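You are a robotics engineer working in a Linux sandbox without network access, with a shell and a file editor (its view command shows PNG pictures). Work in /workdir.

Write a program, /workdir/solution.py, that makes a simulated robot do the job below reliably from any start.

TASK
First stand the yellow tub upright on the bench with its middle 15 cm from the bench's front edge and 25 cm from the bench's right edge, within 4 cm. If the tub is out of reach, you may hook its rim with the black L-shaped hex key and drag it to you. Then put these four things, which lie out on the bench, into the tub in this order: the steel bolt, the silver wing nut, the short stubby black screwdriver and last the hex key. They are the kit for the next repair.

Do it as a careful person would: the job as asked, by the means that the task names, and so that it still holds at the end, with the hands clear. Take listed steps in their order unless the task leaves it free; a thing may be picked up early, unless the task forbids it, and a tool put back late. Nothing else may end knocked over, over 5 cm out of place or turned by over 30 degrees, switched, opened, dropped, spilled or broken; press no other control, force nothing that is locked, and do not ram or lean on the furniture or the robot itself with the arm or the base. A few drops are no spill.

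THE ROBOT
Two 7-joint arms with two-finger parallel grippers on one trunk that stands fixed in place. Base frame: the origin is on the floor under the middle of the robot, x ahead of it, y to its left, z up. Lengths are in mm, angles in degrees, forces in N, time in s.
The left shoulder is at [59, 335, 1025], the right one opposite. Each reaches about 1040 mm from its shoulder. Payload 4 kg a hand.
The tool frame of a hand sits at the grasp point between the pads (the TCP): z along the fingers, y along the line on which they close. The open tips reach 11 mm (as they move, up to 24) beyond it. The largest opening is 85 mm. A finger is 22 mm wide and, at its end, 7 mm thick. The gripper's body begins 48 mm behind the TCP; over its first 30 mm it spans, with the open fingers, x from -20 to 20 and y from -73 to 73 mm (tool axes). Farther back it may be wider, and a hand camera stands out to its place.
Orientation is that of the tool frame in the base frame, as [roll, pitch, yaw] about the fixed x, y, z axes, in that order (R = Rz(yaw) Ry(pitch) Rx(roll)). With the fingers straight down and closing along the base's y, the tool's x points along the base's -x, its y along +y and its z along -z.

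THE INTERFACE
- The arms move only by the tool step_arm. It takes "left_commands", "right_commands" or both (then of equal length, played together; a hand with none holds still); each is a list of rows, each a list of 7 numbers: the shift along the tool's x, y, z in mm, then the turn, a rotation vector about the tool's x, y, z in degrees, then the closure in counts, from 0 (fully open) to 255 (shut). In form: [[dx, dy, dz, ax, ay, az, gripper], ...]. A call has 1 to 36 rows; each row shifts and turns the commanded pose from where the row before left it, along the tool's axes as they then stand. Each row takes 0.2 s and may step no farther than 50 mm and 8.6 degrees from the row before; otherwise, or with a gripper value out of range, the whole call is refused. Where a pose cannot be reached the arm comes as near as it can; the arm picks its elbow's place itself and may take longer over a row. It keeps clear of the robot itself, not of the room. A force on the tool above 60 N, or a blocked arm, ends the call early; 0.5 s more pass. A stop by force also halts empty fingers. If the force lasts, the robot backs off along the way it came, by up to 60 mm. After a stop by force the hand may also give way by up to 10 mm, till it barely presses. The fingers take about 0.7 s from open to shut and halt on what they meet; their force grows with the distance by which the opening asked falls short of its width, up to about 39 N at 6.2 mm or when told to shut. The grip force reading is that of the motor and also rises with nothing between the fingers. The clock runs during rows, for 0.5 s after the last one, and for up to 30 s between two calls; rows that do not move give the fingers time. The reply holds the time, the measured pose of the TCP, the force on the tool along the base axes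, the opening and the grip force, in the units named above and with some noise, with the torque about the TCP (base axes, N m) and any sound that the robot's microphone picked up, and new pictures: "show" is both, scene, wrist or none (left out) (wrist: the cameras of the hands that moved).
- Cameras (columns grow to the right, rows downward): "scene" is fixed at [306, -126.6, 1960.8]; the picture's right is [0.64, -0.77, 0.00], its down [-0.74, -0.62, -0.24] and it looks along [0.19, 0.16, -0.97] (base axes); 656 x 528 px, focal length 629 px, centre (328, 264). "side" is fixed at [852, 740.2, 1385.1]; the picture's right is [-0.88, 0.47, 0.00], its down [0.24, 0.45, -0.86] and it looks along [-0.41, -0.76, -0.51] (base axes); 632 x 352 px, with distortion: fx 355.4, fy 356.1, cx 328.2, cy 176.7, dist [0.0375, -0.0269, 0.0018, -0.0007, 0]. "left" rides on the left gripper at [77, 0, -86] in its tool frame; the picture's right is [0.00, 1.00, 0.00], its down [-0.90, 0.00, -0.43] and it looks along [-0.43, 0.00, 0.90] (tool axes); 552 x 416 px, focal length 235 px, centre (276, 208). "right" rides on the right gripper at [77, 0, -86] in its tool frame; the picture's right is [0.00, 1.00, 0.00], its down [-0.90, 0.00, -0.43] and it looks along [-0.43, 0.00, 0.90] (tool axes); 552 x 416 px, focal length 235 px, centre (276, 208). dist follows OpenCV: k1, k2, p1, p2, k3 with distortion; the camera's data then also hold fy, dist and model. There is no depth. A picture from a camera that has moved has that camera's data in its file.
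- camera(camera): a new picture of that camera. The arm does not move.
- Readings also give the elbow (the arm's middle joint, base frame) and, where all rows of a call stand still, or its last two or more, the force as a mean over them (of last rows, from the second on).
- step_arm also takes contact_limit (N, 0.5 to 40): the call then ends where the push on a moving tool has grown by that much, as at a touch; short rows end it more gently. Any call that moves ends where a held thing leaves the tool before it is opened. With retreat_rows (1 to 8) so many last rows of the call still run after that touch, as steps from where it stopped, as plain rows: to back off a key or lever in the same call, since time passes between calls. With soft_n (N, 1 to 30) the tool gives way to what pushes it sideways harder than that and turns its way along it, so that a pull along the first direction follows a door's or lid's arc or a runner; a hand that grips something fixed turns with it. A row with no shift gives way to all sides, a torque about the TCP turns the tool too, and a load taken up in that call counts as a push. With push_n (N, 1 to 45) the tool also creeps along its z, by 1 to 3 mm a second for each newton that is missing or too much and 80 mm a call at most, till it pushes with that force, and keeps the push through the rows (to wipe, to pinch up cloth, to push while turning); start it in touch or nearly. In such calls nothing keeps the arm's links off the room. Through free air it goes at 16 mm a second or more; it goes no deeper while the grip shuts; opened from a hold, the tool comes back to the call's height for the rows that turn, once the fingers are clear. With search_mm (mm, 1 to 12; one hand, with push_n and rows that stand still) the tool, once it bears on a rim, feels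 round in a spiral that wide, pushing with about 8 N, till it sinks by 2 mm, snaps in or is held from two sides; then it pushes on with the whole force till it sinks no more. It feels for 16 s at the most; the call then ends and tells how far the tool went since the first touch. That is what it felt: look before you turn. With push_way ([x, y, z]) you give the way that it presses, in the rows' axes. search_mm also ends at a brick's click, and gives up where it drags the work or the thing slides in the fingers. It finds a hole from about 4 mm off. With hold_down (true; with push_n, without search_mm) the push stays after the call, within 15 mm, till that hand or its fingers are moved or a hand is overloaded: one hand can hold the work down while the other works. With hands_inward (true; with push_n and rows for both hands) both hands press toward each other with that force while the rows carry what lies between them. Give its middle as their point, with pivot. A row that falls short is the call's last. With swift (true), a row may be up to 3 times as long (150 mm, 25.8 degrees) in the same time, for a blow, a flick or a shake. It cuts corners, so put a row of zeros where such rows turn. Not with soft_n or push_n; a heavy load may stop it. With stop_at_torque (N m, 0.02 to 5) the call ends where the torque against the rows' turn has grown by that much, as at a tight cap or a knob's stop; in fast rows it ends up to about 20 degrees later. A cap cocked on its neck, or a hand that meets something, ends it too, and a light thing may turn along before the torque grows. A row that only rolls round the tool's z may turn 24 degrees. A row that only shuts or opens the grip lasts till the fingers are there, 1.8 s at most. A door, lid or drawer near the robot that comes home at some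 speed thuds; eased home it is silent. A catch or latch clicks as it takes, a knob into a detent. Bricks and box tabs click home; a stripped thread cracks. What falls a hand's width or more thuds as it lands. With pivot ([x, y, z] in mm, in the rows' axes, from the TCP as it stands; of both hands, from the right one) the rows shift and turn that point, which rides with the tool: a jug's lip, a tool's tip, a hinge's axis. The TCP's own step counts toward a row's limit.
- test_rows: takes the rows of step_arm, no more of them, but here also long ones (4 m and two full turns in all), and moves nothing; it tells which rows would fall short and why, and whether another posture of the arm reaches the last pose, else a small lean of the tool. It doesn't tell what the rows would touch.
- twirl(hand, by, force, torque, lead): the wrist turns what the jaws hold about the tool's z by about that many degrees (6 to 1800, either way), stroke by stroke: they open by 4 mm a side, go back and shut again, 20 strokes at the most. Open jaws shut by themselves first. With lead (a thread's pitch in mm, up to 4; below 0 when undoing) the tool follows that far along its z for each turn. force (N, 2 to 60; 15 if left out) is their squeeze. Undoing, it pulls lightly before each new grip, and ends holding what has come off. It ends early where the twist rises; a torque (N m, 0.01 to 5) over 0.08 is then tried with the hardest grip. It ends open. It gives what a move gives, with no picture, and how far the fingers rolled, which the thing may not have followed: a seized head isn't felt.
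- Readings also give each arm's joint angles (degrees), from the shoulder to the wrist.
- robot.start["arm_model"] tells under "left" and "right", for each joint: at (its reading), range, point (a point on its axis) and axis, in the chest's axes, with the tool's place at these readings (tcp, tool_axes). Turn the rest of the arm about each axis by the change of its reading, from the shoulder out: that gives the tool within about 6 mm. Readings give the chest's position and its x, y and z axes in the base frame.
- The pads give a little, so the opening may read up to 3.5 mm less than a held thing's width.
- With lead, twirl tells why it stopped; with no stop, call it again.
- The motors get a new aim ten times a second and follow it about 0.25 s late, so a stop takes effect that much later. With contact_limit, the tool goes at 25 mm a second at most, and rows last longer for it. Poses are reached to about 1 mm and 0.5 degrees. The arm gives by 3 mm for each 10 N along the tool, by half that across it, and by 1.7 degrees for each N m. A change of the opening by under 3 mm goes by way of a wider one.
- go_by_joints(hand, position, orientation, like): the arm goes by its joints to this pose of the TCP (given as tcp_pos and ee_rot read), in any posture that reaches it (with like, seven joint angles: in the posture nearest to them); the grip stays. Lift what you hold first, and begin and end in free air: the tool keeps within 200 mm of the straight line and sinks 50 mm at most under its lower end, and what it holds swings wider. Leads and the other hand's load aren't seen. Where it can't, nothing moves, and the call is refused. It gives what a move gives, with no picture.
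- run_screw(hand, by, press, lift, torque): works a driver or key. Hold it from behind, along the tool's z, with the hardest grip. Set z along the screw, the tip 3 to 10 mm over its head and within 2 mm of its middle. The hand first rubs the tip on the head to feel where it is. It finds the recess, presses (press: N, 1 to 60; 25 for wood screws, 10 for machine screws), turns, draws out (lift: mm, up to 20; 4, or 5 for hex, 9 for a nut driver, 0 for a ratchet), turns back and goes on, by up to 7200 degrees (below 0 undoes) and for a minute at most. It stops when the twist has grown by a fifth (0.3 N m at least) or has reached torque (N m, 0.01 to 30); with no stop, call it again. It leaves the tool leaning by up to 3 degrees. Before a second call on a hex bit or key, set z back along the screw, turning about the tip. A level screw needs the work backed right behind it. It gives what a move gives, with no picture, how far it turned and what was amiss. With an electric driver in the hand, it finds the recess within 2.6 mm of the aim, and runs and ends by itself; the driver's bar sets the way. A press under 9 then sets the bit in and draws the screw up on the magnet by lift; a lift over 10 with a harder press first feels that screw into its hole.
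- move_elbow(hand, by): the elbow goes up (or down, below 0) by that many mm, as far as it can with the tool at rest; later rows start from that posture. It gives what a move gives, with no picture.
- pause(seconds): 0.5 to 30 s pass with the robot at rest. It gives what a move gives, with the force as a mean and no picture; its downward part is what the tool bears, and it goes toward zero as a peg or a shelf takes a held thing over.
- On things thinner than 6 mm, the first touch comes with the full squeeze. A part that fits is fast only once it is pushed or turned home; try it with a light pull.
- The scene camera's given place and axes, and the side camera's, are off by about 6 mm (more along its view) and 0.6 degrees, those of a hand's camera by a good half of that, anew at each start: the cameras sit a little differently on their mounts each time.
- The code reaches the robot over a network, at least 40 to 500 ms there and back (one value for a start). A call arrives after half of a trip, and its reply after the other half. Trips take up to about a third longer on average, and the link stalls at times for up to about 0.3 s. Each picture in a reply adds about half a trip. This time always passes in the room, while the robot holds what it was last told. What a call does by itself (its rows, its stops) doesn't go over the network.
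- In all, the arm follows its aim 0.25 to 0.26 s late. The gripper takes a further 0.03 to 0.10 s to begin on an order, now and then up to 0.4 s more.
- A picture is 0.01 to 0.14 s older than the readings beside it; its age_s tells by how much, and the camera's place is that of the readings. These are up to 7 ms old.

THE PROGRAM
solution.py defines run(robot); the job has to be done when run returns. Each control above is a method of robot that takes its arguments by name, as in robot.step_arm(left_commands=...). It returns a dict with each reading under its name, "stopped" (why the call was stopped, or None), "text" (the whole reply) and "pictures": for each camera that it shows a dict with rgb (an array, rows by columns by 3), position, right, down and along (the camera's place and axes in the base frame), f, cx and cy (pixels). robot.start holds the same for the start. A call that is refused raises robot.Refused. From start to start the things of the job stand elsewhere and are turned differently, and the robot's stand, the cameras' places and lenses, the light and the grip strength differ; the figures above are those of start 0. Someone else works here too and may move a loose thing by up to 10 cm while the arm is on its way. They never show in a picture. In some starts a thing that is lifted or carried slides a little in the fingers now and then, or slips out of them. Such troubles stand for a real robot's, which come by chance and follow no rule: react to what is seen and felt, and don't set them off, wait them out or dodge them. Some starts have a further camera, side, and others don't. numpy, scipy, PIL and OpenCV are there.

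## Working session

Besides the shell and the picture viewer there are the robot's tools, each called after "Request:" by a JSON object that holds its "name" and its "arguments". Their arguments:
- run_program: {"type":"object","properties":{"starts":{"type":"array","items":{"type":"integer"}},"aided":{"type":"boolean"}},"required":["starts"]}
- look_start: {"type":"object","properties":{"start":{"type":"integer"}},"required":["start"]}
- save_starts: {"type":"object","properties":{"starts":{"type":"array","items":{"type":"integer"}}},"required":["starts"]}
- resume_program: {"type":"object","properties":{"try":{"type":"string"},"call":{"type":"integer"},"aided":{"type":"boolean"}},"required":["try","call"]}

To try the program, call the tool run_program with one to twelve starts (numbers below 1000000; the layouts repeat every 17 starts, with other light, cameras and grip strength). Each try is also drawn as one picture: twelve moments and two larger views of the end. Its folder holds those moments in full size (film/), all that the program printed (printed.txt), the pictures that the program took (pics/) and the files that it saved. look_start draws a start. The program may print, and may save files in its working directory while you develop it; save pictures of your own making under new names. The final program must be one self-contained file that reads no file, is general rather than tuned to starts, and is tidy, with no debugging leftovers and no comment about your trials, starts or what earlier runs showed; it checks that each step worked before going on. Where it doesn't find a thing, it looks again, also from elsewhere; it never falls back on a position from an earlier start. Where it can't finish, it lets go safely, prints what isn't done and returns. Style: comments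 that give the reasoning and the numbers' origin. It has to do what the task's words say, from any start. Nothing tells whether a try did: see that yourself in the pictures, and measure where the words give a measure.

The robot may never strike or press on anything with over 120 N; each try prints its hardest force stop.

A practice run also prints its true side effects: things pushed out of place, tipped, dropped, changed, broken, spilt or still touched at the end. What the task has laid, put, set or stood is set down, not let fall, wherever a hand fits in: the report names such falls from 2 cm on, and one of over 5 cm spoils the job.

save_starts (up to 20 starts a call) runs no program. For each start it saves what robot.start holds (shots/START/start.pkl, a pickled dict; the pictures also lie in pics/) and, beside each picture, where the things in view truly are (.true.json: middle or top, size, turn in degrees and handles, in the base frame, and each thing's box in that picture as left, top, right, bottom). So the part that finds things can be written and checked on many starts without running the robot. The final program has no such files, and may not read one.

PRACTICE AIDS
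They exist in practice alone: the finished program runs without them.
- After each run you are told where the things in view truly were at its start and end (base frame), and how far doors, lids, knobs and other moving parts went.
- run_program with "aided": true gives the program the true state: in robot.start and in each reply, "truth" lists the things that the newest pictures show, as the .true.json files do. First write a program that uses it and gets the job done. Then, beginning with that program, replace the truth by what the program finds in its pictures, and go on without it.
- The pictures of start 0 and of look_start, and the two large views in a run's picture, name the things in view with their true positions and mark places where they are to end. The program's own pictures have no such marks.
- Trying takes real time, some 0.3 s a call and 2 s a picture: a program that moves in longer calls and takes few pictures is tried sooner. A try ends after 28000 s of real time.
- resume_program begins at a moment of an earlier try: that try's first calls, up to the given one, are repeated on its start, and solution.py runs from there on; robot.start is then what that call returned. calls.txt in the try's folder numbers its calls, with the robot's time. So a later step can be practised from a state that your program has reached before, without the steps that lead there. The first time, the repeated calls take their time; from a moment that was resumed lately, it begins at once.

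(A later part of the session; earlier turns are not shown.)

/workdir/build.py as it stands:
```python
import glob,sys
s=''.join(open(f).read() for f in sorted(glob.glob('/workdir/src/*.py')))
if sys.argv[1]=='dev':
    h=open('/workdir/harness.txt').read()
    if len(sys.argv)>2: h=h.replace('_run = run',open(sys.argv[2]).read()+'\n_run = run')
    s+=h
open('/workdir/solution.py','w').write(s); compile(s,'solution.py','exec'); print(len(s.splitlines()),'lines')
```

```bash
cd /workdir && python3 build.py final && wc -l solution.py && awk 'length>120' solution.py | wc -l && sed -n 1,330p solution.py
```

```text
1536 lines
1536 solution.py
0
"""Stand the yellow tub at its place on the bench and pack the repair kit into it.

Lengths are in mm, angles in degrees, forces in N. Every place comes from the pictures of the run itself; the
constants are the sizes of the robot, the bench and the things, and the limits given with the robot's interface.

The job is a loop: look at the tub, do the first step that is still open, look again. A thing that was moved or
that slipped from the fingers thus only costs another turn of the loop.
"""
import copy
import functools
import itertools
from dataclasses import dataclass, replace

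import cv2
import numpy as np
from scipy import ndimage, optimize
from scipy.spatial.transform import Rotation

BENCH_Z = 800.0  # the bench top above the floor; "height" below means above the bench top
GOAL = (150, 250)  # the tub's middle from the front edge and from the right edge, as the task gives it
GOAL_SLACK = 30  # the task allows 40; the rest covers errors in finding the edges and the tub


class Unfinished(Exception):
    """The job cannot be carried further."""


class Setback(Exception):
    """A step went wrong; the job goes on from a fresh look."""


# ---------------------------------------------------------------------------------------------- geometry

def unit(angle):
    return np.array([np.cos(np.radians(angle)), np.sin(np.radians(angle))])


def heading(vector):
    return float(np.degrees(np.arctan2(vector[1], vector[0])))


def wrap(angle):
    return (angle + 180) % 360 - 180


def distance(a, b):
    return float(np.hypot(a[0] - b[0], a[1] - b[1]))


def lattice(xs, ys):
    """All pairs (x, y), as an array with a row for each y and a column for each x."""
    return np.stack(np.meshgrid(xs, ys), -1).astype(float)


def box(xs, ys, zs):
    """All triples (x, y, z) as a list: the corners of a box if two values are given for each."""
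    return np.array(list(itertools.product(xs, ys, zs)), float)


def at_z(points, z):
    points = np.asarray(points, float)
    return np.concatenate([points, np.broadcast_to(z, points.shape[:-1])[..., None]], -1)


@dataclass(frozen=True)
class Frame:
    """A place and a turn on the bench. With flip -1 its y is mirrored, for a thing on its other side."""
    x: float
    y: float
    yaw: float = 0.0
    flip: int = 1

    @property
    def xy(self):
        return np.array([self.x, self.y], float)

    @property
    def axes(self):
        return np.array([unit(self.yaw), self.flip * unit(self.yaw + 90)])

    def to_base(self, points):
        """Points of this frame in the base frame; a third coordinate is passed on."""
        out = np.array(points, float)
        out[..., :2] = out[..., :2] @ self.axes + self.xy
        return out

    def to_local(self, points):
        out = np.array(points, float)
        out[..., :2] = (out[..., :2] - self.xy) @ self.axes.T
        return out


def stroke_gap(stroke, points):
    """The distance of points from a round-ended stroke (x0, y0, x1, y1, width, ...), below 0 inside it."""
    start, end = np.array(stroke[:2], float), np.array(stroke[2:4], float)
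    share = np.clip((points - start) @ (end - start) / max(np.sum((end - start) ** 2), 1e-9), 0, 1)
    return np.linalg.norm(points - start - share[..., None] * (end - start), axis=-1) - stroke[4] / 2


def hull_gap(corners, points):
    """How far points lie outside the convex outline of some corners, below 0 inside it."""
    start = corners[cv2.convexHull(corners.astype(np.float32), returnPoints=False).ravel()]
    edge = np.roll(start, -1, 0) - start
    outward = edge[:, ::-1] * (1, -1) / np.linalg.norm(edge, axis=1, keepdims=True)
    return (points @ outward.T - (start * outward).sum(1)).max(-1)


# ---------------------------------------------------------------------------------------------- pictures

def disc(radius):
    size = 2 * int(round(radius)) + 1
    return cv2.getStructuringElement(cv2.MORPH_ELLIPSE, (size, size))


def grow(mask, radius):
    return cv2.dilate(mask.astype(np.uint8), disc(radius)) > 0


def shrink(mask, radius):
    return cv2.erode(mask.astype(np.uint8), disc(radius)) > 0


def blur(image, sigma):
    return cv2.GaussianBlur(image.astype(np.float32), (0, 0), sigma)


class View:
    """A picture with its camera. `covers` are boxes round those parts of the robot that are in the picture."""

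    def __init__(self, picture, covers=(), offset=(0, 0, 0)):
        self.rgb = np.asarray(picture["rgb"], np.float32)
        self.axes = np.array([picture["right"], picture["down"], picture["along"]], float)
        self.eye = np.array(picture["position"], float) + np.asarray(offset) @ self.axes
        self.focal = picture["f"]
        self.centre = np.array([picture["cx"], picture["cy"]]) - 0.5  # OpenCV counts from a pixel's middle
        self.clear = np.ones(self.rgb.shape[:2], np.uint8)
        for corners in covers:
            cv2.fillConvexPoly(self.clear, cv2.convexHull(self.pixels(corners).round().astype(np.int32)), 0)
        # Differences of the logarithm do not depend on the light's strength; the 8 tames the grain in black.
        self.log_grey = np.log(self.rgb.mean(2) + 8)
        # The tub has far less blue than green, under any colour cast, and its green is about 0.8 of its red.
        red, green, blue = np.moveaxis(blur(self.rgb, 0.7), 2, 0)
        self.yellow = (blue < 0.7 * green - 6) & (green > 0.62 * red) & (green < 1.05 * red) & (self.clear > 0)

    def pixels(self, points):
        seen = (np.asarray(points, float) - self.eye) @ self.axes.T
        return self.focal * seen[..., :2] / np.maximum(seen[..., 2:], 1.0) + self.centre

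    def on_plane(self, pixels, z):
        rays = at_z((np.asarray(pixels, float) - self.centre) / self.focal, 1.0) @ self.axes
        return self.eye + rays * (z - self.eye[2]) / np.minimum(rays[..., 2:], -0.05)

    def sample(self, image, points):
        """What an image of this view's size shows at a 2-D array of points in the base frame."""
        return cv2.remap(image.astype(np.float32), self.pixels(points).astype(np.float32), None, cv2.INTER_LINEAR)

    def shows(self, points):
        return self.sample(self.clear, points) > 0.99


# ---------------------------------------------------------------------------------------------- the bench
# The bench's frame has its origin at the front right corner, x into the bench and y along the front edge.

TRUNK_PLATE = box((-130, 180), (-485, 485), (660, 780))  # the plate under the arms has edges like a bench's


def edge_marks(view, frame, xs, ys):
    """How clearly (0 to 1) an edge runs along a frame's y, and along its x, at each point of a lattice."""
    points = at_z(frame.to_base(lattice(xs, ys)), BENCH_Z)
    seen = shrink(view.shows(points), 3)
    slope_y, slope_x = np.abs(np.gradient(blur(view.sample(view.log_grey, points), 0.8)))
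    marks = []
    for across, along, window in ((slope_x, slope_y, (1, 5)), (slope_y, slope_x, (5, 1))):
        # Only the crest of a slope counts, so soft shadows leave no mark. Bench and floor are so alike that
        # a crest of 1.5 % must count in full.
        crest = (across - ndimage.minimum_filter(across, window)) * (across >= ndimage.maximum_filter(across, window))
        marks.append(np.clip((crest - 2 * along) / 0.015, 0, 1) * seen)
    return ndimage.maximum_filter1d(marks[0], 3, 1), ndimage.maximum_filter1d(marks[1], 3, 0)


def guess_corners(view, tub):
    """Up to four likely bench frames, the best first: two long edges at right angles with the tub inside."""
    def mean_ahead(marks, length, axis):
        return ndimage.uniform_filter1d(marks, length // step, axis, mode="constant", origin=-(length // step // 2))

    step = 5
    xs, ys = np.arange(-760, 400, step), np.arange(-600, 900, step)
    guesses = []
    for yaw in np.arange(-60, 60.1, 1.0):
        frame = Frame(*tub, yaw)
        front, right = edge_marks(view, frame, xs, ys)
        between_robot_and_tub = (xs > frame.to_local([0, 0])[0] + 100) & (xs < -50)
        score = mean_ahead(front, 800, 0) * mean_ahead(right, 450, 1) * between_robot_and_tub * (ys < 0)[:, None]
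        peaks = np.argwhere((score == ndimage.maximum_filter(score, 9)) & (score > 0.4 * score.max()))
        guesses += [(score[i, j], Frame(*frame.to_base([xs[j], ys[i]]), yaw)) for i, j in peaks]
    kept = []
    for _, frame in sorted(guesses, key=lambda guess: -guess[0]):
        if len(kept) < 4 and all(distance(frame.xy, other.xy) > 35 for other in kept):
            kept.append(frame)
    return kept


def refine_corner(views, guess):
    """The bench frame that hand views show near a guess, and the length seen of its less clear edge.

    The scene camera's error puts a guess up to 30 mm and 1.5 degrees off. An edge that is not at the bench's
    height lies elsewhere in each view, and so finds no support here.
    """
    step = 2
    xs, ys = np.arange(-40, 480, step), np.arange(-40, 750, step)
    near = slice(0, 80 // step)
    fits = []
    for turn in np.arange(-2.5, 2.6, 0.25):
        frame = replace(guess, yaw=guess.yaw + turn)
        marks = [edge_marks(view, frame, xs, ys) for view in views]
        front = ndimage.gaussian_filter1d(np.mean([m[0][:, near].sum(0) for m in marks], 0), 0.7) * step
        right = ndimage.gaussian_filter1d(np.mean([m[1][near].sum(1) for m in marks], 0), 0.7) * step
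        corner = Frame(*frame.to_base([xs[front.argmax()], ys[right.argmax()]]), frame.yaw)
        fits.append((front.max() + right.max(), corner, min(front.max(), right.max())))
    return max(fits, key=lambda fit: fit[0])[1:]


# ---------------------------------------------------------------------------------------------- the tub
# The tub's frame has its origin at the middle and x toward the end with the notch and the label.

TUB_OUTSIDE = np.array([78.5, 49.0])  # half sizes at the rim
TUB_INSIDE = np.array([75.0, 46.0])
TUB_HEIGHT, TUB_FLOOR = 70.0, 3.5
NOTCH_HALF_WIDTH, NOTCH_HEIGHT = 37.0, 40.0
LEDGE = 7.0  # it stands out from the inside of the wall opposite the notch
TUB_CORNERS = np.vstack([box((-78.5, 78.5), (-49, 49), [BENCH_Z + TUB_HEIGHT]), box((-76, 76), (-47, 47), [BENCH_Z])])
LEVEL_MISFIT, ASKEW_MISFIT = 3, 14  # its outline fits within 2 mm, or within 12 if it has come down on something
TUB_CELLS = lattice(np.arange(-80, 81), np.arange(-50, 51))  # the 1 mm lattice on which its contents are kept


def tub_blob(view):
    """The largest yellow area, with the pieces that things in front of it cut off; None if there is none."""
    count, labels, stats, _ = cv2.connectedComponentsWithStats(grow(view.yellow, 2).astype(np.uint8))
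    areas = stats[1:, cv2.CC_STAT_AREA]
    if count < 2 or areas.max() < 300:  # the whole tub covers 1000 px or more even for the scene camera
        return None
    return view.yellow & np.isin(labels, 1 + np.flatnonzero(areas > 0.2 * areas.max()))


def tub_outline(view):
    """The pixels on the tub's outline, without its dents (notch, contents) and the cuts by fingers or border."""
    blob = tub_blob(view)
    if blob is None:
        return np.empty((0, 2))
    contour = np.vstack(cv2.findContours(blob.astype(np.uint8), cv2.RETR_EXTERNAL, cv2.CHAIN_APPROX_NONE)[0])[:, 0]
    uncut = ndimage.binary_erosion(view.clear, iterations=3)[contour[:, 1], contour[:, 0]]
    contour = contour.astype(float)
    return contour[uncut & (hull_gap(contour, contour) > -2.5)]


def overshoot(view, outline, tub):
    """By how many mm each pixel of an outline lies outside that of an upright tub in this frame."""
    pixel = ((tub.x, tub.y, BENCH_Z + TUB_HEIGHT) - view.eye) @ view.axes[2] / view.focal
    return (hull_gap(view.pixels(tub.to_base(TUB_CORNERS)), outline) + 0.5) * pixel  # pixel middles lie inside


def fit_tub(view):
    """The frame of an upright tub that best explains the yellow outline, but for half a turn, and the misfit."""
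    outline = tub_outline(view)
    if len(outline) < 40:
        return None, np.inf
    middle = view.on_plane((outline.min(0) + outline.max(0)) / 2, BENCH_Z + TUB_HEIGHT / 2)
    fits = [optimize.least_squares(lambda pose: overshoot(view, outline, Frame(*pose)), [*middle[:2], yaw],
                                   loss="soft_l1") for yaw in range(0, 180, 30)]
    best = min(fits, key=lambda fit: fit.cost)
    return Frame(*best.x), np.percentile(np.abs(best.fun), 75)


def tub_is_seen_at(view, tub):
    """Whether a hand's camera sees the tub in this frame. A shift too small to show here is left to the touch."""
    outline = tub_outline(view)
    return len(outline) >= 40 and np.percentile(np.abs(overshoot(view, outline, tub)), 80) < ASKEW_MISFIT


def tub_has_sunk(view, tub, lift):
    """Whether the camera of the hand that carries the tub sees it much smaller than it should be at that lift."""
    view = copy.copy(view)
    view.eye = view.eye - (0, 0, lift)
    outline = tub_outline(view)
    return len(outline) >= 40 and np.percentile(overshoot(view, outline, tub), 20) < -ASKEW_MISFIT


def tub_has_left(scene, tub):
    """Whether the scene camera sees yellow far from where the tub should be. An arm in the way cannot cause that."""
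    outline = tub_outline(scene)
    return len(outline) >= 40 and np.percentile(overshoot(scene, outline, tub), 90) > 25


def with_notch_ahead(view, tub):
    """Of the two end walls in a view from above, the one with less yellow in its upper part has the notch."""
    wall = box([77.5], np.arange(-30, 31, 3), BENCH_Z + np.arange(NOTCH_HEIGHT + 5, TUB_HEIGHT - 2, 2))[None]
    ahead, behind = (view.sample(view.yellow, tub.to_base(wall * (end, 1, 1))).mean() for end in (1, -1))
    return tub if ahead < behind else replace(tub, yaw=wrap(tub.yaw + 180))


def tub_contents(view, tub):
    """The cells of the tub's floor that are covered, from a view straight down into it."""
    red, _, blue = np.moveaxis(blur(view.sample(view.rgb, at_z(tub.to_base(TUB_CELLS), BENCH_Z + 12)), 0.7), 2, 0)
    floor = (np.abs(TUB_CELLS) < TUB_INSIDE - 1).all(-1)
    # A shadow keeps the yellow's share of blue, while steel and black plastic have far more of it. Where the red is
    # overexposed the share rises on the bare floor too, so there only what is nearly white counts.
    blueness = (blue + 1) / (red + 1)
    limit = np.where(red > 235, 0.8, np.percentile(blueness[floor], 35) + 0.2)
    foreign = (blueness > limit) | (red < 0.17 * np.percentile(red[floor], 65))
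    return grow(shrink(foreign & floor, 1), 1)


# ---------------------------------------------------------------------------------------------- the things

@dataclass(frozen=True)
class Grip:
    """A way to hold a thing. `angle` is that of the fingers' flat sides; they close across it."""
    x: float
    y: float
    angle: float
    width: float  # of the thing between the pads
    cost: float = 0.0
    slack: float = 2.0  # of that width: the pads give, and round things settle between them


@dataclass(frozen=True)
class Kind:
    """A thing as it lies on the bench, in its own frame. All sizes are measured in close top views of it."""
    name: str
    body: tuple  # strokes (x0, y0, x1, y1, width, height of the underside)
```

```bash
cd /workdir && sed -n 330,640p solution.py
```

```text
    body: tuple  # strokes (x0, y0, x1, y1, width, height of the underside)
    looks: tuple  # strokes (x0, y0, x1, y1, width, log of the brightness against the bench), painted in order
    plane: float  # the height at which it looks like that from all sides
    filters: tuple  # ways to compare it with a picture, which must all agree; see detail
    step: float  # of the lattice on which it is sought: a quarter of its finest telling feature
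    sure: float  # likeness that the thing exceeds in a close look, and that nothing else on the bench comes near
    grips: tuple
    tips: tuple  # the fingertips' best height while they grip, and the greatest at which they still get hold
    area: float  # mm2 of the tub's floor that it newly covers at the least
    home: tuple  # where in the tub it is drawn to, so that room is left for what follows; y either way
    turns: int = 360  # the turn after which it looks the same again
    flips: tuple = (1,)
    toppled: tuple = ()  # other ways in which it can lie


@dataclass(frozen=True)
class Lead:
    """What may be a thing."""
    likeness: float
    kind: Kind
    frame: Frame

    @property
    def margin(self):
        return self.likeness - self.kind.sure


# A bright thread between dark flanks. A black lead passes for one flank, so the thread must also match by itself.
# The head is too faint to tell the ends apart, so both count as wide.
BOLT = Kind("bolt", body=((-24, 0, 24, 0, 10, 0), (-24, -4, -24, 4, 10, 0), (24, -4, 24, 4, 10, 0)),
            looks=((-19, 0, 19, 0, 21, -0.4), (-23, 0, 23, 0, 6, 0.35)),
            plane=10, filters=((-0.7, 5, 0.6), (0, 5, 0)), step=1.5, sure=0.62,
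            grips=(Grip(0, 0, 0, 10), Grip(0, 0, 90, 57, 8, 4)), tips=(1.5, 5), area=250, home=(75, 0), turns=180)
# After a fall the nut often lies on its side, as a V. Its wings then mostly mirror the lamps, but not from all sides,
# so one filter counts contrast of either sign. It turns between the pads till it bears on its hub or on its wings.
TOPPLED_NUT = Kind("wing nut", body=((-3, 4, 3, 4, 12, 0), (-15, -6, -7, 2, 8, 0), (15, -6, 7, 2, 8, 0)),
                   looks=((-16, -5.5, -7, 4, 13, -0.6), (16, -5.5, 7, 4, 13, -0.6), (-3, 7, 3, 7, 17, -0.5),
                          (-17, -6.5, -8, 2, 4, 0.65), (17, -6.5, 8, 2, 4, 0.65), (-3, 4, 3, 4, 7, -0.1)),
                   plane=5, filters=((-1.1, 3, 1), (-0.5, 1.5, 1, 2)), step=1.5, sure=0.6,
                   grips=(Grip(0, 1, 0, 13, 0, 6), Grip(0, -5, 90, 37, 12, 4)), tips=(1, 3), area=100, home=(75, 0))
# A black hole in a bright ring. The wings are too thin to count here; see wing_direction.
NUT = replace(TOPPLED_NUT, body=((0, 0, 0, 0, 14, 0), (-17, 0, 17, 0, 4, 5)),
              looks=((0, 0, 0, 0, 26, -0.2), (0, 0, 0, 0, 19, -0.4), (0, 0, 0, 0, 12.5, 0.2), (0, 0, 0, 0, 6.5, -1.4)),
              plane=10, filters=((-1.5, 4, 1),), step=1, sure=0.57,
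              grips=(Grip(0, 0, 0, 12.5, 0, 4), Grip(0, 0, 90, 38, 8, 4)), tips=(1.5, 5), turns=1,
              toppled=(TOPPLED_NUT,))
# It is taken by the shaft, because with the handle between them the fingers would not reach the tub's floor.
# It may lie level, with the shaft 16 mm high, or rest on its tip; the fingers go low enough for both.
SCREWDRIVER = Kind("screwdriver", body=((-32, 0, -26, 0, 34, 0), (-20, 0, -9, 0, 26, 3), (0, 0, 43, 0, 6, 3)),
                   looks=((-38, -7, -18, -7, 21, -0.85), (-38, 7, -18, 7, 21, -0.85), (-38, 0, -8, 0, 26, -0.8),
                          (1, -8, 1, 8, 10, -0.7), (-40, 0, 0, 0, 17, -0.6), (10, 0, 30, 0, 14, -0.25),
                          (9, 0, 29, 0, 4, 0.15), (33, 0, 42, 0, 6, -1.2)),
                   plane=16, filters=((-1.5, 4, 0.3), (-1.5, 4, 1)), step=1.5, sure=0.55,
                   grips=(Grip(19, 0, 0, 6), Grip(-28, 0, 0, 35, 6, 4)), tips=(3, 7), area=600, home=(-75, 46))
# Its centre of mass is beside x = 12 of the long leg. Being 7 mm flat, it needs the tips right on the bench.
KEY_LEGS = ((-53, 0, 43, 0, 7.5), (43, 0, 50, 3, 7.5), (50, 3, 53, 10, 7.5), (53, 10, 53, 35, 7.5))
KEY = Kind("hex key", body=tuple(leg + (0,) for leg in KEY_LEGS), looks=tuple(leg + (-1.5,) for leg in KEY_LEGS),
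           plane=5, filters=((-1.5, 4, 1),), step=2, sure=0.65,
           grips=(Grip(14, 0, 0, 8.5), Grip(-8, 0, 0, 8.5, 4), Grip(53, 27, 90, 8.5, 8)), tips=(0, 1),
           area=150, home=(0, 0), flips=(1, -1))
KIT = (BOLT, NUT, SCREWDRIVER, KEY)
# A likeness this far short of sure is still more than other things reach, or than marks in the bare bench do.
DOUBT, DOUBT_IF_NEW = 0.06, 0.2


def body_gap(kind, points):
    return np.min([stroke_gap(stroke, points) for stroke in kind.body], 0)


def underside(kind):
    """Points (x, y, z) 3 mm apart under a thing that lies on the bench, out to its outline or just beyond."""
    points = lattice(np.arange(-60, 61, 3), np.arange(-42, 43, 3)).reshape(-1, 2)
    return np.vstack([at_z(points[stroke_gap(stroke, points) < 2], BENCH_Z + stroke[5]) for stroke in kind.body])


class Patch:
    """A square top view of the bench. `shade` is the log of the brightness against the bare bench around.

    What shows less than `inset` inside the bench's edges is ignored; they are known to 4 mm.
    """

    def __init__(self, view, bench, centre, half, height, step, inset=5):
        self.step = step
        span = np.arange(-half, half + step / 2, step)
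        self.points = lattice(centre[0] + span, centre[1] + span)
        points = at_z(self.points, BENCH_Z + height)
        self.tub = self.tub_in(view, points)
        visible = view.shows(points) & ~self.tub
        behind = view.on_plane(view.pixels(points), BENCH_Z)[..., :2]
        self.usable = visible & (bench.to_local(behind).min(-1) > inset)
        self.may_be_middle = shrink(visible, 3 / step) & (bench.to_local(self.points).min(-1) > -5)
        rgb, grey = view.sample(view.rgb, points), view.sample(view.log_grey, points)
        colour = np.log(rgb + 25) - np.log(rgb + 25).mean(2, keepdims=True)
        if self.usable.any():
            grey -= np.median(grey[self.usable])
            colour -= np.median(colour[self.usable], 0)
        # The bare bench is the median over 84 mm, of which even the screwdriver fills only a quarter.
        coarse = cv2.resize(grey * self.usable, None, fx=step / 4, fy=step / 4, interpolation=cv2.INTER_AREA)
        level = cv2.medianBlur(np.clip(coarse * 80 + 128, 0, 255).astype(np.uint8), 21).astype(np.float32)
        shade = (grey - (cv2.resize(level, grey.shape) - 128) / 80) * self.usable
        # Bright areas wider than any of the steel things are mirror images of the lamps.
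        glare = grow(shrink(shade > 0.13, 6 / step), 10 / step)
        self.shade = np.clip(shade, -1.5, np.where(glare, 0, 0.5)).astype(np.float32)
        self.tint = np.maximum(np.linalg.norm(blur(colour, 1), axis=2) - 0.12, 0) * self.usable

    @staticmethod
    def tub_in(view, points):
        """Where the tub, with its label and contents, hides the points."""
        blob = tub_blob(view)
        hidden = np.zeros(view.clear.shape, np.uint8)
        if blob is not None:
            cv2.fillConvexPoly(hidden, cv2.convexHull(np.argwhere(blob)[:, ::-1].astype(np.int32)), 1)
        return view.sample(grow(hidden, 3), points) > 0


def detail(shade, usable, step, darkest, sigma, share, spread=0):
    """A shade, cut off at `darkest`, less a share of all in it that is broader than `sigma`.

    With a `spread` only the strength of the detail is kept, smoothed by that much, and not its sign.
    """
    shade = np.maximum(shade, darkest)
    fine = (shade - share * blur(shade, sigma / step) / np.maximum(blur(usable, sigma / step), 0.2)) * usable
    return blur(np.abs(fine), spread / step) if spread else fine


@functools.lru_cache(maxsize=None)
def template(kind, yaw, flip, step, way):
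    """A thing's looks on a lattice, filtered like the picture, and the area in which nothing else should be."""
    margin = 14  # wide enough to take in the lead behind a plug
    size = max(np.hypot(*stroke[i:i + 2]) + stroke[4] / 2 + margin for stroke in kind.looks for i in (0, 2)) // step
    span = np.arange(-size, size + 1) * step
    points = Frame(0, 0, yaw, flip).to_local(lattice(span, span))
    shade, near = np.zeros(points.shape[:2]), np.zeros(points.shape[:2], bool)
    for stroke in kind.looks:
        gap = stroke_gap(stroke, points)
        shade += (stroke[5] - shade) * np.clip(0.5 - gap / step, 0, 1)
        near |= gap < margin
    return detail(blur(shade, 1), np.ones_like(shade), step, *way) * near, near.astype(np.float32)


def likeness(patch, kind, yaws, flips):
    """For each point of a patch: how like the thing it is there (1 at most), and with which yaw and flip."""
    def correlate(image, kernel):
        return cv2.filter2D(image, -1, kernel, borderType=cv2.BORDER_CONSTANT)

    usable = patch.usable.astype(np.float32)
    details = [detail(patch.shade, usable, patch.step, *way) for way in kind.filters]
    energies = [(seen ** 2 + 4 * patch.tint ** 2).astype(np.float32) for seen in details]  # no thing has a colour
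    best, turn = np.full(usable.shape, -1.0), np.zeros((*usable.shape, 2))
    for yaw, flip in itertools.product(yaws, flips):
        score = patch.may_be_middle
        for way, seen, energy in zip(kind.filters, details, energies):
            shade, near = template(kind, round(yaw) % 360, flip, patch.step, way)
            # Hidden parts are only partly excused, else any sliver at the rim of the view would match.
            expected = 0.7 * correlate(usable, shade ** 2) + 0.3 * np.sum(shade ** 2)
            match = 2 * correlate(seen, shade) / (correlate(energy, near) + expected)
            score = score * np.maximum(match, 0) ** (1 / len(details))
        turn[score > best] = yaw, flip
        best = np.maximum(best, score)
    return best, turn


def sightings(view, bench, kind, centre, half, count=1, like=None, inset=5):
    """The best leads within `half` of a centre; with `like`, on a finer lattice and turned about like that frame."""
    step = kind.step if like is None else 1
    patch = Patch(view, bench, centre, half + 70, kind.plane, step, inset)  # 70 is more than half of any thing
    if like is None:
        score, turn = likeness(patch, kind, range(0, kind.turns, 6), kind.flips)
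    else:
        score, turn = likeness(patch, kind, like.yaw + np.arange(-6, 7, 1.5) * (kind.turns > 1), [like.flip])
    score[np.abs(patch.points - centre[:2]).max(-1) > half] = -1
    found = []
    for _ in range(count):
        peak = np.unravel_index(score.argmax(), score.shape)
        found.append(Lead(float(score[peak]), kind, Frame(*patch.points[peak], turn[peak][0], int(turn[peak][1]))))
        score[np.linalg.norm(patch.points - patch.points[peak], axis=-1) < 40] = -1
    return found


def leads_in(view, bench, kind, centre, half, count):
    """The leads to a thing in all the ways in which it can lie."""
    return [lead for way in (kind, *kind.toppled) for lead in sightings(view, bench, way, centre, half, count)]


def wing_direction(view, nut):
    """The yaw of the nut's wings. Their thin edges hardly show, but each ends in a glint, about 18 mm high."""
    radii = np.arange(12, 19.1, 0.5)
    wing = at_z(lattice(radii, (-3, 0, 3)), BENCH_Z + np.interp(radii, (6, 17), (11, 19)))

    def glint(yaw):
        left, middle, right = view.sample(view.log_grey, replace(nut, yaw=yaw).to_base(wing))
        return np.maximum(middle - np.maximum(left, right), 0).mean() + 0.002

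    return max(range(0, 180, 3), key=lambda yaw: glint(yaw) * glint(yaw + 180))


# ---------------------------------------------------------------------------------------------- the hands

SHOULDERS = {"left": np.array([59, 335, 1025.0]), "right": np.array([59, -335, 1025.0])}
UPPER_ARM, FOREARM, WRIST_TO_TCP = 420.8, 314.3, 309.5  # between the joints of the robot's arm model
CAMERA = np.array([77, 0, -86.0])  # in the tool frame
FINGERS_DOWN = Rotation.from_euler("x", 180, degrees=True)
OPEN, EMPTY = 85, 0.8  # openings; shut on nothing the fingers read up to 0.4, and on the nut's wings 1.3 or more
LET_GO = 9  # by how much the fingers open to let a thing go
TRAVEL_Z = BENCH_Z + 135  # the tips then pass over the tallest thing on the bench, a fan of 102 mm
SWING_Z = TRAVEL_Z + 60  # a move by joints may sink by 50 mm
TOUCH = 3  # N, some five times the force reading's noise


@dataclass(frozen=True)
class Pose:
    """A pose of the TCP. With the fingers down, `yaw` points to the camera's side; `tilt` leans the fingers
    that way and `roll` to the left of it."""
    x: float
    y: float
    z: float
    yaw: float
    tilt: float = 0.0
    roll: float = 0.0

    @property
    def position(self):
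        return np.array([self.x, self.y, self.z], float)

    @property
    def rotation(self):
        return Rotation.from_euler("ZXY", [self.yaw, self.roll, -self.tilt], degrees=True) * FINGERS_DOWN

    @property
    def frame(self):
        return Frame(self.x, self.y, self.yaw)

    def to_base(self, points):
        return self.rotation.apply(np.array(points, float)) + self.position

    def leaning(self, points):
        """Points of the tool frame as offsets from the TCP, leaning as in this pose but at yaw 0."""
        return Pose(0, 0, 0, 0, self.tilt, self.roll).to_base(points)

    def with_point_at(self, point, place):
        """The same orientation, shifted so that a point of the tool frame comes to a place."""
        return Pose(*(np.asarray(place, float) - self.rotation.apply(np.array(point, float))),
                    self.yaw, self.tilt, self.roll)

    def at(self, z):
        return replace(self, z=z)


def twist(side, pose):
    """The yaw against the direction from the shoulder, which is about what the last joint has to turn."""
    return wrap(pose.yaw - heading(pose.position - SHOULDERS[side]))


def in_reach(side, pose):
    """Whether an arm can take a pose, and also come down into it from the travelling height."""
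    fingers = pose.rotation.apply([0, 0, 1.0])
    for z in (pose.z, max(pose.z, TRAVEL_Z)):
        wrist = pose.at(z).position - WRIST_TO_TCP * fingers - SHOULDERS[side]
        span = np.linalg.norm(wrist)
        # The elbow's range allows 228 to 735 mm; the last joint turns 175 degrees either way, the one before 117.
        if not 250 < span < 720 or abs(twist(side, pose)) > 140:
            return False
        bend = np.arccos((span ** 2 + FOREARM ** 2 - UPPER_ARM ** 2) / (2 * span * FOREARM))
        slope = np.arcsin(wrist[2] / span) - bend
        if np.array([*unit(heading(wrist)) * np.cos(slope), np.sin(slope)]) @ fingers < np.cos(np.radians(110)):
            return False
    return True


def strain(side, pose):
    """A cost that keeps the arm away from the ends of its range: about 4 at either of them."""
    return (twist(side, pose) / 70) ** 2 + (distance(pose.position, SHOULDERS[side]) / 400) ** 2


def tip_reach(width):
    """How far the fingertips stand beyond the TCP. They swing on an arc, from 24 mm when shut to 11 when open."""
    return float(np.interp(width, (0, 20, 32, 50, 65, 75, 85), (24, 24, 23.3, 21.3, 18, 15, 11)))


def pad_box(width, side, margin=0.0):
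    """The corners of a finger's end (22 by 7.5 by 37 mm) in the tool frame."""
    tip = tip_reach(width)
    return box((-11 - margin, 11 + margin), side * (width / 2 + np.array([-margin, 7.5 + 3 * margin])),
               (tip - 37, tip + margin))


def finger_covers(width):
    """Outlines of what hides the bench from a hand's camera: the gripper's body, the fingers and their links."""
    covers = [box((-90, 24), (-200, 200), (-70, -44))]
    for side in (-1, 1):
        knuckle = box((-90, 20), (side * (width / 2 - 2), side * 200), [tip_reach(width) - 36])
        covers += [pad_box(width, side, 2), np.vstack([knuckle, box((-90, 20), [0], [-60])])]
    return covers


@functools.lru_cache(maxsize=None)
def hand_points(width):
    """Points in the tool frame on every part of the hand that can meet something on the way down."""
    # A finger's outer side, as measured in pictures: how far out from the pad it is at which distance from the tip.
    out, back = (0, 7.5, 7.6, 16.5, 24.5, 31.5, 36.5, 41.5, 46.5, 52), (0, 0, 37, 41, 44, 49, 56, 62, 67, 80)
    tip, points = tip_reach(width), []
    for step in np.arange(0, len(out) - 0.9, 1 / 3):
        y, z = np.interp(step, range(len(out)), out), np.interp(step, range(len(out)), back)
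        thick = 11 if z < 37 else 18
        points.append(box(np.linspace(-thick, thick, 7), np.array([-1, 1]) * min(width / 2 + y, 73), [tip - z]))
    points.append(box(np.linspace(-20, 20, 7), np.linspace(-40, 40, 13), [-48]))  # the gripper's body
    points.append(box(np.linspace(-45, 95, 20), np.linspace(-45, 45, 13), [-72]))  # the wrist and the camera
    return np.vstack(points)


def camera_offset(view, brightest, pose):
```

```bash
cd /workdir && sed -n 640,945p solution.py; echo ......; sed -n 1195,1262p solution.py
```

```text
def camera_offset(view, brightest, pose):
    """By how much a hand's camera sits off its given place (along its own axes), or None if that is not clear.

    The open fingers are at a known place, and at about the distance at which things are grasped. In the
    brightest value that each pixel has had they stand dark against whatever was behind them.
    """
    drawn, found = [], []
    for side in (-1, 1):
        corners = view.pixels(pose.to_base(pad_box(OPEN, side) - (2, 0, 1.5)))  # less its rounded edges
        model = np.ones(brightest.shape, np.float32)
        cv2.fillConvexPoly(model, cv2.convexHull((corners * 16).round().astype(np.int32)), 0, shift=4)
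        tip = pose.to_base([0, side * OPEN / 2, tip_reach(OPEN)])
        column, row = view.pixels(tip).round().astype(int)
        fit = cv2.matchTemplate(brightest[row - 42:row + 46, column - 34:column + 35],  # 20 px are 10 mm
                                blur(model, 1)[row - 22:row + 26, column - 14:column + 15], cv2.TM_CCOEFF_NORMED)
        _, score, _, peak = cv2.minMaxLoc(cv2.resize(fit, None, fx=5, fy=5, interpolation=cv2.INTER_CUBIC))
        if score < 0.85:
            return None
        drawn.append(view.pixels(tip) - view.centre)
        found.append(drawn[-1] + (np.array(peak) - 2) / 5 - 20)
    depth = (tip - view.eye) @ view.axes[2]
    true_depth = depth * (drawn[1][0] - drawn[0][0]) / (found[1][0] - found[0][0])
    return np.array([*(np.mean(drawn, 0) * depth - np.mean(found, 0) * true_depth) / view.focal, depth - true_depth])


@dataclass(frozen=True, eq=False)
class Load:
    """What a hand holds. It stays as level as it lay, so the hand's lean is that of the grasp throughout."""
    width: float  # between the pads
    slack: float
    points: np.ndarray  # under it, as offsets from the TCP at yaw 0
    rest_z: float  # of the TCP, when the load lies on the bench

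    @classmethod
    def of(cls, points, grasp, grip):
        return cls(grip.width, grip.slack, grasp.frame.to_local(points) - (0, 0, grasp.z), grasp.z)


class Hand:
    def __init__(self, robot, side):
        self.robot, self.side = robot, side
        self.mirror = -1 if side == "left" else 1  # the sense in which joints 1 and 7 turn the hand
        self.reading = robot.start
        self.closure = 0
        self.load = None
        self.parked = False
        self.brightest, self.offset = 0, np.zeros(3)
        self.calibrate(robot.start["pictures"][side])

    @property
    def width(self):
        return self.reading[f"{self.side}_gripper_width"]

    @property
    def joints(self):
        return self.reading[f"{self.side}_joint angles"]

    @property
    def pose(self):
        rotation = Rotation.from_euler("xyz", self.reading[f"{self.side}_ee_rot"], degrees=True)
        yaw, roll, tilt = (rotation * FINGERS_DOWN).as_euler("ZXY", degrees=True)
        return Pose(*self.reading[f"{self.side}_tcp_pos"], yaw, -tilt, roll)

    def calibrate(self, picture):
        if self.width > OPEN - 1:
            grey = np.asarray(picture["rgb"], np.float32).mean(2)
            self.brightest = np.maximum(self.brightest, np.minimum(grey / np.median(grey[:len(grey) // 2]), 1))
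            offset = camera_offset(View(picture), self.brightest, self.pose)
            self.offset = self.offset if offset is None else offset

    def look(self):
        picture = self.robot.camera(camera=self.side)["pictures"][self.side]
        self.calibrate(picture)
        return View(picture, [self.pose.to_base(cover) for cover in finger_covers(self.width)], self.offset)

    def play(self, rows, **options):
        """Runs rows in calls of 36 at most, and tells whether something stopped them."""
        for first in range(0, len(rows), 36):
            commands = [[*map(float, row), self.closure] for row in rows[first:first + 36]]
            self.reading = self.robot.step_arm(**{f"{self.side}_commands": commands}, **options)
            # What has only slid is still held, by a thinner part perhaps, and must not be let go.
            if self.load and self.width < EMPTY:
                self.load = None
                raise Setback("the load slipped out of the fingers")
            if self.reading["stopped"]:
                return True
        return False

    def open_to(self, width):
        """Sets the opening; the table gives the closure counts at which these openings were read."""
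        closure = int(np.interp(width, (0, 11.2, 21.1, 42.6, 64.5, OPEN), (255, 220, 192, 128, 64, 0)))
        if closure != self.closure:
            self.closure, self.load = closure, None
            self.play([np.zeros(6)] * 3)

    def grip(self, load):
        """Shuts the fingers. The width at which they halt tells whether they have what they were meant to."""
        opening = self.width
        self.open_to(0)
        if abs(self.width - load.width) > load.slack or self.width < EMPTY:
            found = self.width
            self.open_to(opening)
            raise Setback(f"the fingers halted at {found} mm instead of {load.width} mm")
        self.load = load

    def between(self, start, end, step, level):
        """Poses from after `start` up to `end`, no more than `step` mm and 7.5 degrees apart.

        With `level` the lean turns with the hand, as a load needs it; else it keeps its way in the room, for reach.
        """
        turn_from = twist(self.side, start)
        if abs(turn_from) > 120 and turn_from * self.mirror * self.joints[6] < 0 and start == self.pose:
            turn_from -= 360 * np.sign(turn_from)  # near half a turn, the joint tells which way it is wound
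        # The yaw changes so that the last joint does not pass its end, even if that is the longer way round.
        swing = wrap(heading(end.position - SHOULDERS[self.side]) - heading(start.position - SHOULDERS[self.side]))
        turn = swing + twist(self.side, end) - turn_from
        leans = np.array([(start.tilt, start.roll), (end.tilt, end.roll)])
        if not level:
            leans = np.array([Frame(0, 0, pose.yaw).to_base(lean) for pose, lean in zip((start, end), leans)])
        # The farther the hand leans, the more the three angles can add up to.
        angle = np.hypot(turn, distance(*leans)) * (1 + np.radians(np.linalg.norm(leans, axis=1).max()) ** 2 / 2)
        count = int(max(np.linalg.norm(end.position - start.position) / step, angle / 7.5)) + 1
        poses = []
        for share in np.linspace(0, 1, count + 1)[1:]:
            yaw, lean = start.yaw + share * turn, leans[0] + share * (leans[1] - leans[0])
            lean = lean if level else Frame(0, 0, yaw).to_local(lean)
            poses.append(Pose(*(start.position + share * (end.position - start.position)), yaw, *lean))
        return poses

    def move(self, waypoints, step=40, **options):
        """Goes through waypoints in straight lines, and tells whether something stopped it."""
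        self.parked = False
        rows, last = [], self.pose
        for waypoint in waypoints:
            for pose in self.between(last, waypoint, step, level=self.load is not None):
                back = last.rotation.inv()
                rows.append([*back.apply(pose.position - last.position), *(back * pose.rotation).as_rotvec(True)])
                last = pose
        return self.play(rows + [np.zeros(6)] * (0 if options else 2), **options)

    def miss(self, goal):
        """How far the hand is from a pose, in mm or in degrees, whichever is more."""
        turn = np.degrees((self.pose.rotation.inv() * goal.rotation).magnitude())
        return max(np.linalg.norm(self.pose.position - goal.position), turn)

    def move_freely(self, waypoints, step=40):
        if self.move(waypoints, step):
            raise Setback(f"the {self.side} arm was stopped ({self.reading['stopped']})")

    def settle(self, goal):
        """Rows count from the commanded pose, not from the measured one, which leaves a few mm after a long way.
        Short moves take them out."""
        for tolerance in (1.2, 2.5):
            if tolerance < self.miss(goal) < 15:
                self.move_freely([goal])
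        if self.miss(goal) > 5:
            raise Setback(f"the {self.side} arm did not reach its pose")

    def unwind(self, goal):
        """Goes to above a pose by joints, into the posture with the elbow straight up."""
        self.move_freely([self.pose.at(max(self.pose.z, SWING_Z))])
        goal = goal.at(max(goal.z, SWING_Z))
        first, last = heading(goal.position - SHOULDERS[self.side]), twist(self.side, goal)
        try:
            self.reading = self.robot.go_by_joints(hand=self.side, position=goal.position.tolist(),
                                                   orientation=goal.rotation.as_euler("xyz", True).tolist(),
                                                   like=[self.mirror * first, 30, 0, 80, 0, 70, self.mirror * last])
        except self.robot.Refused as refusal:
            raise Setback(f"the {self.side} arm could not be unwound") from refusal

    def travel(self, goal):
        """Takes the empty hand to a pose at travelling height or above."""
        self.withdraw()
        self.move_freely([goal])
        # Over many rows joints 1 and 3 wind up against each other, till one of them is at its end.
        if abs(self.joints[2]) > 60 or self.miss(goal) > 15:
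            self.unwind(goal)
            self.move_freely([goal])
        self.settle(goal)

    def lower(self, goal):
        """Goes down until the pose is reached or something is touched, and tells how far above it the hand is."""
        self.move([goal], contact_limit=TOUCH)
        return self.pose.z - goal.z

    def withdraw(self):
        """Goes straight up, slowly, so that nothing close to the fingers is flicked away."""
        if self.pose.z < TRAVEL_Z - 5:
            self.move([self.pose.at(TRAVEL_Z)], step=15)

    def carry(self, way):
        self.move_freely(way[:1], step=12)
        self.move_freely(way[1:], step=25)
        self.settle(way[-1])

    def set_down(self, release, highest=np.inf):
        """Lowers the load until it is borne, and lets go unless the TCP is then still above `highest`."""
        # A load that has sagged in the fingers touches early, and a second push turns it back.
        if self.lower(release.at(release.z - 3)) > 13:
            self.lower(release.at(release.z - 3))
        if self.pose.z > highest:
            raise Setback("the load met something before it was low enough")
        self.open_to(max(self.width + LET_GO, 14))
        self.withdraw()

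    def let_go(self):
        """Frees and raises the hand. A load that is still held is lowered until it is borne."""
        if self.load:
            self.set_down(self.pose.at(self.load.rest_z))
        if self.width < EMPTY:
            self.open_to(14)
        self.withdraw()

    def park(self):
        """Out to the side, clear of the other arm and of the scene camera's view."""
        if not self.parked:
            self.travel(Pose(320, -620 * self.mirror, 1050, -47 * self.mirror))
            self.parked = True


# ---------------------------------------------------------------------------------------------- what is in the way
# Heights above the bench top are kept in cells of 2 mm, with -1 where nothing has been seen yet. One picture cannot
# tell a height, so each thing is given that of the tallest thing of its breadth on this bench.

MAP = lattice(np.arange(-200, 1200, 2), np.arange(-1000, 1000, 2))
HEIGHT_BY_BREADTH = ((0, 18), (18, 34), (44, 105))  # bolt, screwdriver and fan
DRAWERS = 600  # from the front edge; they hang over the bench from 620 on


def cells(points):
    """The numbers of the map's cells under points."""
    column, row = np.moveaxis(np.rint((np.asarray(points)[..., :2] - MAP[0, 0]) / 2).astype(int), -1, 0)
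    return row * MAP.shape[1] + column


def heights_of(mask, step):
    return np.max([grow(shrink(mask, breadth / 2 / step), (breadth / 2 + 2) / step) * np.float32(height)
                   for breadth, height in HEIGHT_BY_BREADTH], 0)


def note_clutter(clutter, view, bench, centre, half):
    """Enters into a map what a view shows round a centre, the tub excepted."""
    patch = Patch(view, bench, np.round(centre / 2) * 2, half // 2 * 2, 6, 2)
    # Stains and shadows are soft and at most 45 % darker than the bench, while things are sharp, dark or coloured.
    # Only the tub's shadow is deeper, for 18 mm from its walls.
    thin_dark = cv2.morphologyEx(patch.shade, cv2.MORPH_BLACKHAT, disc(3))
    thin_bright = cv2.morphologyEx(patch.shade, cv2.MORPH_TOPHAT, disc(3))
    seen = shrink(patch.usable, 4) & ~grow(patch.tub, 9)
    foreign = ((thin_dark > 0.3) | (thin_bright > 0.3) | (patch.shade < -0.6) | (patch.tint > 0.1)) & seen
    foreign = shrink(grow(foreign, 3), 3)  # highlights leave holes
    labels, _ = ndimage.label(foreign)
    foreign &= np.bincount(labels.ravel())[labels] > 20  # specks are marks in the bench top; the nut has 50 cells
    clutter.put(cells(patch.points[seen]), heights_of(foreign, 2)[seen], mode="clip")


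def gaps_to(lead):
    """How far each cell of the map is from a thing, as far as that matters."""
    near = np.abs(MAP - lead.frame.xy).max(-1) < 90
    gaps = np.full(near.shape, np.inf)
    gaps[near] = body_gap(lead.kind, lead.frame.to_local(MAP[near]))
    return gaps


def with_thing(clutter, lead):
    """A map with a thing drawn in whole, since the tub may have hidden part of it."""
    return np.maximum(clutter, heights_of(gaps_to(lead) < 1, 2))


def without(clutter, lead):
    """A map with a thing taken out, and with it its deep shadow, which adjoins it and is up to 16 mm wide."""
    gaps = gaps_to(lead)
    labels, _ = ndimage.label((gaps < 16) & (clutter > 0) | (gaps < 2))
    return clutter * (labels != labels.take(cells(lead.frame.xy)))


def limited_to(area, view):
    """A view in which only some cells of the map show; all of them if `area` is None."""
    if area is not None:
        view = copy.copy(view)
        pixels = lattice(range(view.clear.shape[1]), range(view.clear.shape[0]))
        view.clear = view.clear * area.take(cells(view.on_plane(pixels, BENCH_Z + 5)), mode="clip")
    return view


def with_tub(clutter, tub, contents):
    """A map with the tub in it. Its walls are drawn 3 mm thicker each way, for the errors of camera and arm."""
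    near = np.abs(MAP - tub.xy).max(-1) < 100
    points = tub.to_local(MAP[near])
    column, row = np.clip(np.rint(points - TUB_CELLS[0, 0]), 0, np.array(contents.shape[::-1]) - 1).astype(int).T
    floor = TUB_FLOOR + heights_of(contents, 1)[row, column]
    notch = (points[:, 0] > 0) & (np.abs(points[:, 1]) < NOTCH_HALF_WIDTH - 3)
    inside = (np.abs(points) < TUB_INSIDE - 3).all(1) & (points[:, 0] > LEDGE + 3 - TUB_INSIDE[0])
    tub_heights = np.where(inside, floor, np.where(notch, NOTCH_HEIGHT, TUB_HEIGHT))
    heights = clutter.copy()
    heights[near] = np.where((np.abs(points) < TUB_OUTSIDE + 3).all(1), tub_heights, clutter[near])
    return heights


def lowest_z(heights, places, yaw, offsets):
    """How far down the TCP can go at each place before one of the points that ride with it meets something."""
    offsets = Frame(0, 0, yaw).to_base(offsets)
    under = cells(np.atleast_2d(places))[:, None] + cells(offsets + (*MAP[0, 0], 0))
    return BENCH_Z + (heights.take(under, mode="clip") - offsets[:, 2].astype(np.float32)).max(1)


# ---------------------------------------------------------------------------------------------- plans
......
    def spot_tub(self):
        """The tub as the scene camera sees it, and that view. If the parked hands hide it, they go farther back."""
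        self.park()
        tub, misfit = fit_tub(view := self.scene())
        if misfit > 6:  # two of that camera's pixels are 4 mm
            for hand in self.hands:
                hand.travel(replace(hand.pose, x=80, y=hand.pose.y * 1.25, yaw=hand.pose.yaw * 1.8))
            tub, misfit = fit_tub(view := self.scene())
        if tub is None:
            raise Unfinished("the tub is nowhere to be seen")
        return tub, view

    def survey(self):
        """Finds the bench, the tub and leads to the things.

        The scene camera suggests corners, and a hand's camera tells which one is real and where exactly.
        """
        spotted, scene = self.spot_tub()
        checked = []
        for guess in guess_corners(scene, spotted.xy):
            looks = self.sweep(guess.to_base(CORNER_LOOKS))
            if len(looks) == len(CORNER_LOOKS):
                checked.append((*refine_corner([view for view, _ in looks], guess), looks))
                if checked[-1][1] > 100:  # other edges at the bench's height add up to less than that
                    break
        bench, support, looks = max(checked, key=lambda check: check[1], default=(None, 0, []))
        if support < 60:
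            raise Setback("the bench's edges are not clear")
        looks += self.sweep(bench.to_base(FURTHER_LOOKS))
        self.bench, _ = refine_corner([view for view, _ in looks], bench)
        for view, place in looks:
            note_clutter(self.clutter, view, self.bench, place, 0.6 * FAR)
        for kind in KIT:
            self.note_leads(kind, looks)
        self.tub = spotted
        self.look_into_tub()
        if distance(self.tub.xy, spotted.xy) < 40:  # more would not be the scene camera's error
            self.scene_offset[:2] = self.tub.xy - spotted.xy

    def note_leads(self, kind, looks, area=None):
        found = [lead for view, place in looks
                 for lead in leads_in(limited_to(area, view), self.bench, kind, place, 170, 2)]
        leads = []
        for lead in sorted(found, key=lambda lead: -lead.margin):
            # From afar a true likeness can be 0.2 short of sure. Parts of other jobs lie under the drawers.
            in_range = lead.margin > -0.25 and self.bench.to_local(lead.frame.xy)[0] < DRAWERS - 70
            if in_range and all(distance(lead.frame.xy, other.frame.xy) > 50 for other in leads):
                leads.append(lead)
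        self.leads[kind] = leads[:5]

    def look_into_tub(self):
        """Measures the tub's frame and its contents from above its middle, following it if it was moved."""
        for _ in range(4):
            view = self.look_at(self.tub.xy, TUB_HEIGHT / 2, CLOSE + 15)
            if view is None:
                raise Unfinished("the tub is out of reach")
            tub, misfit = fit_tub(view)
            if tub is None:
                self.tub, _ = self.spot_tub()
            elif distance(tub.xy, self.tub.xy) > 30 or misfit > ASKEW_MISFIT:
                self.tub = tub
            else:
                self.tub, self.tub_is_level = with_notch_ahead(view, tub), misfit < LEVEL_MISFIT
                self.contents = tub_contents(view, self.tub)
                return
        raise Setback("the tub was not seen standing upright")

    def failures_at(self, place):
```

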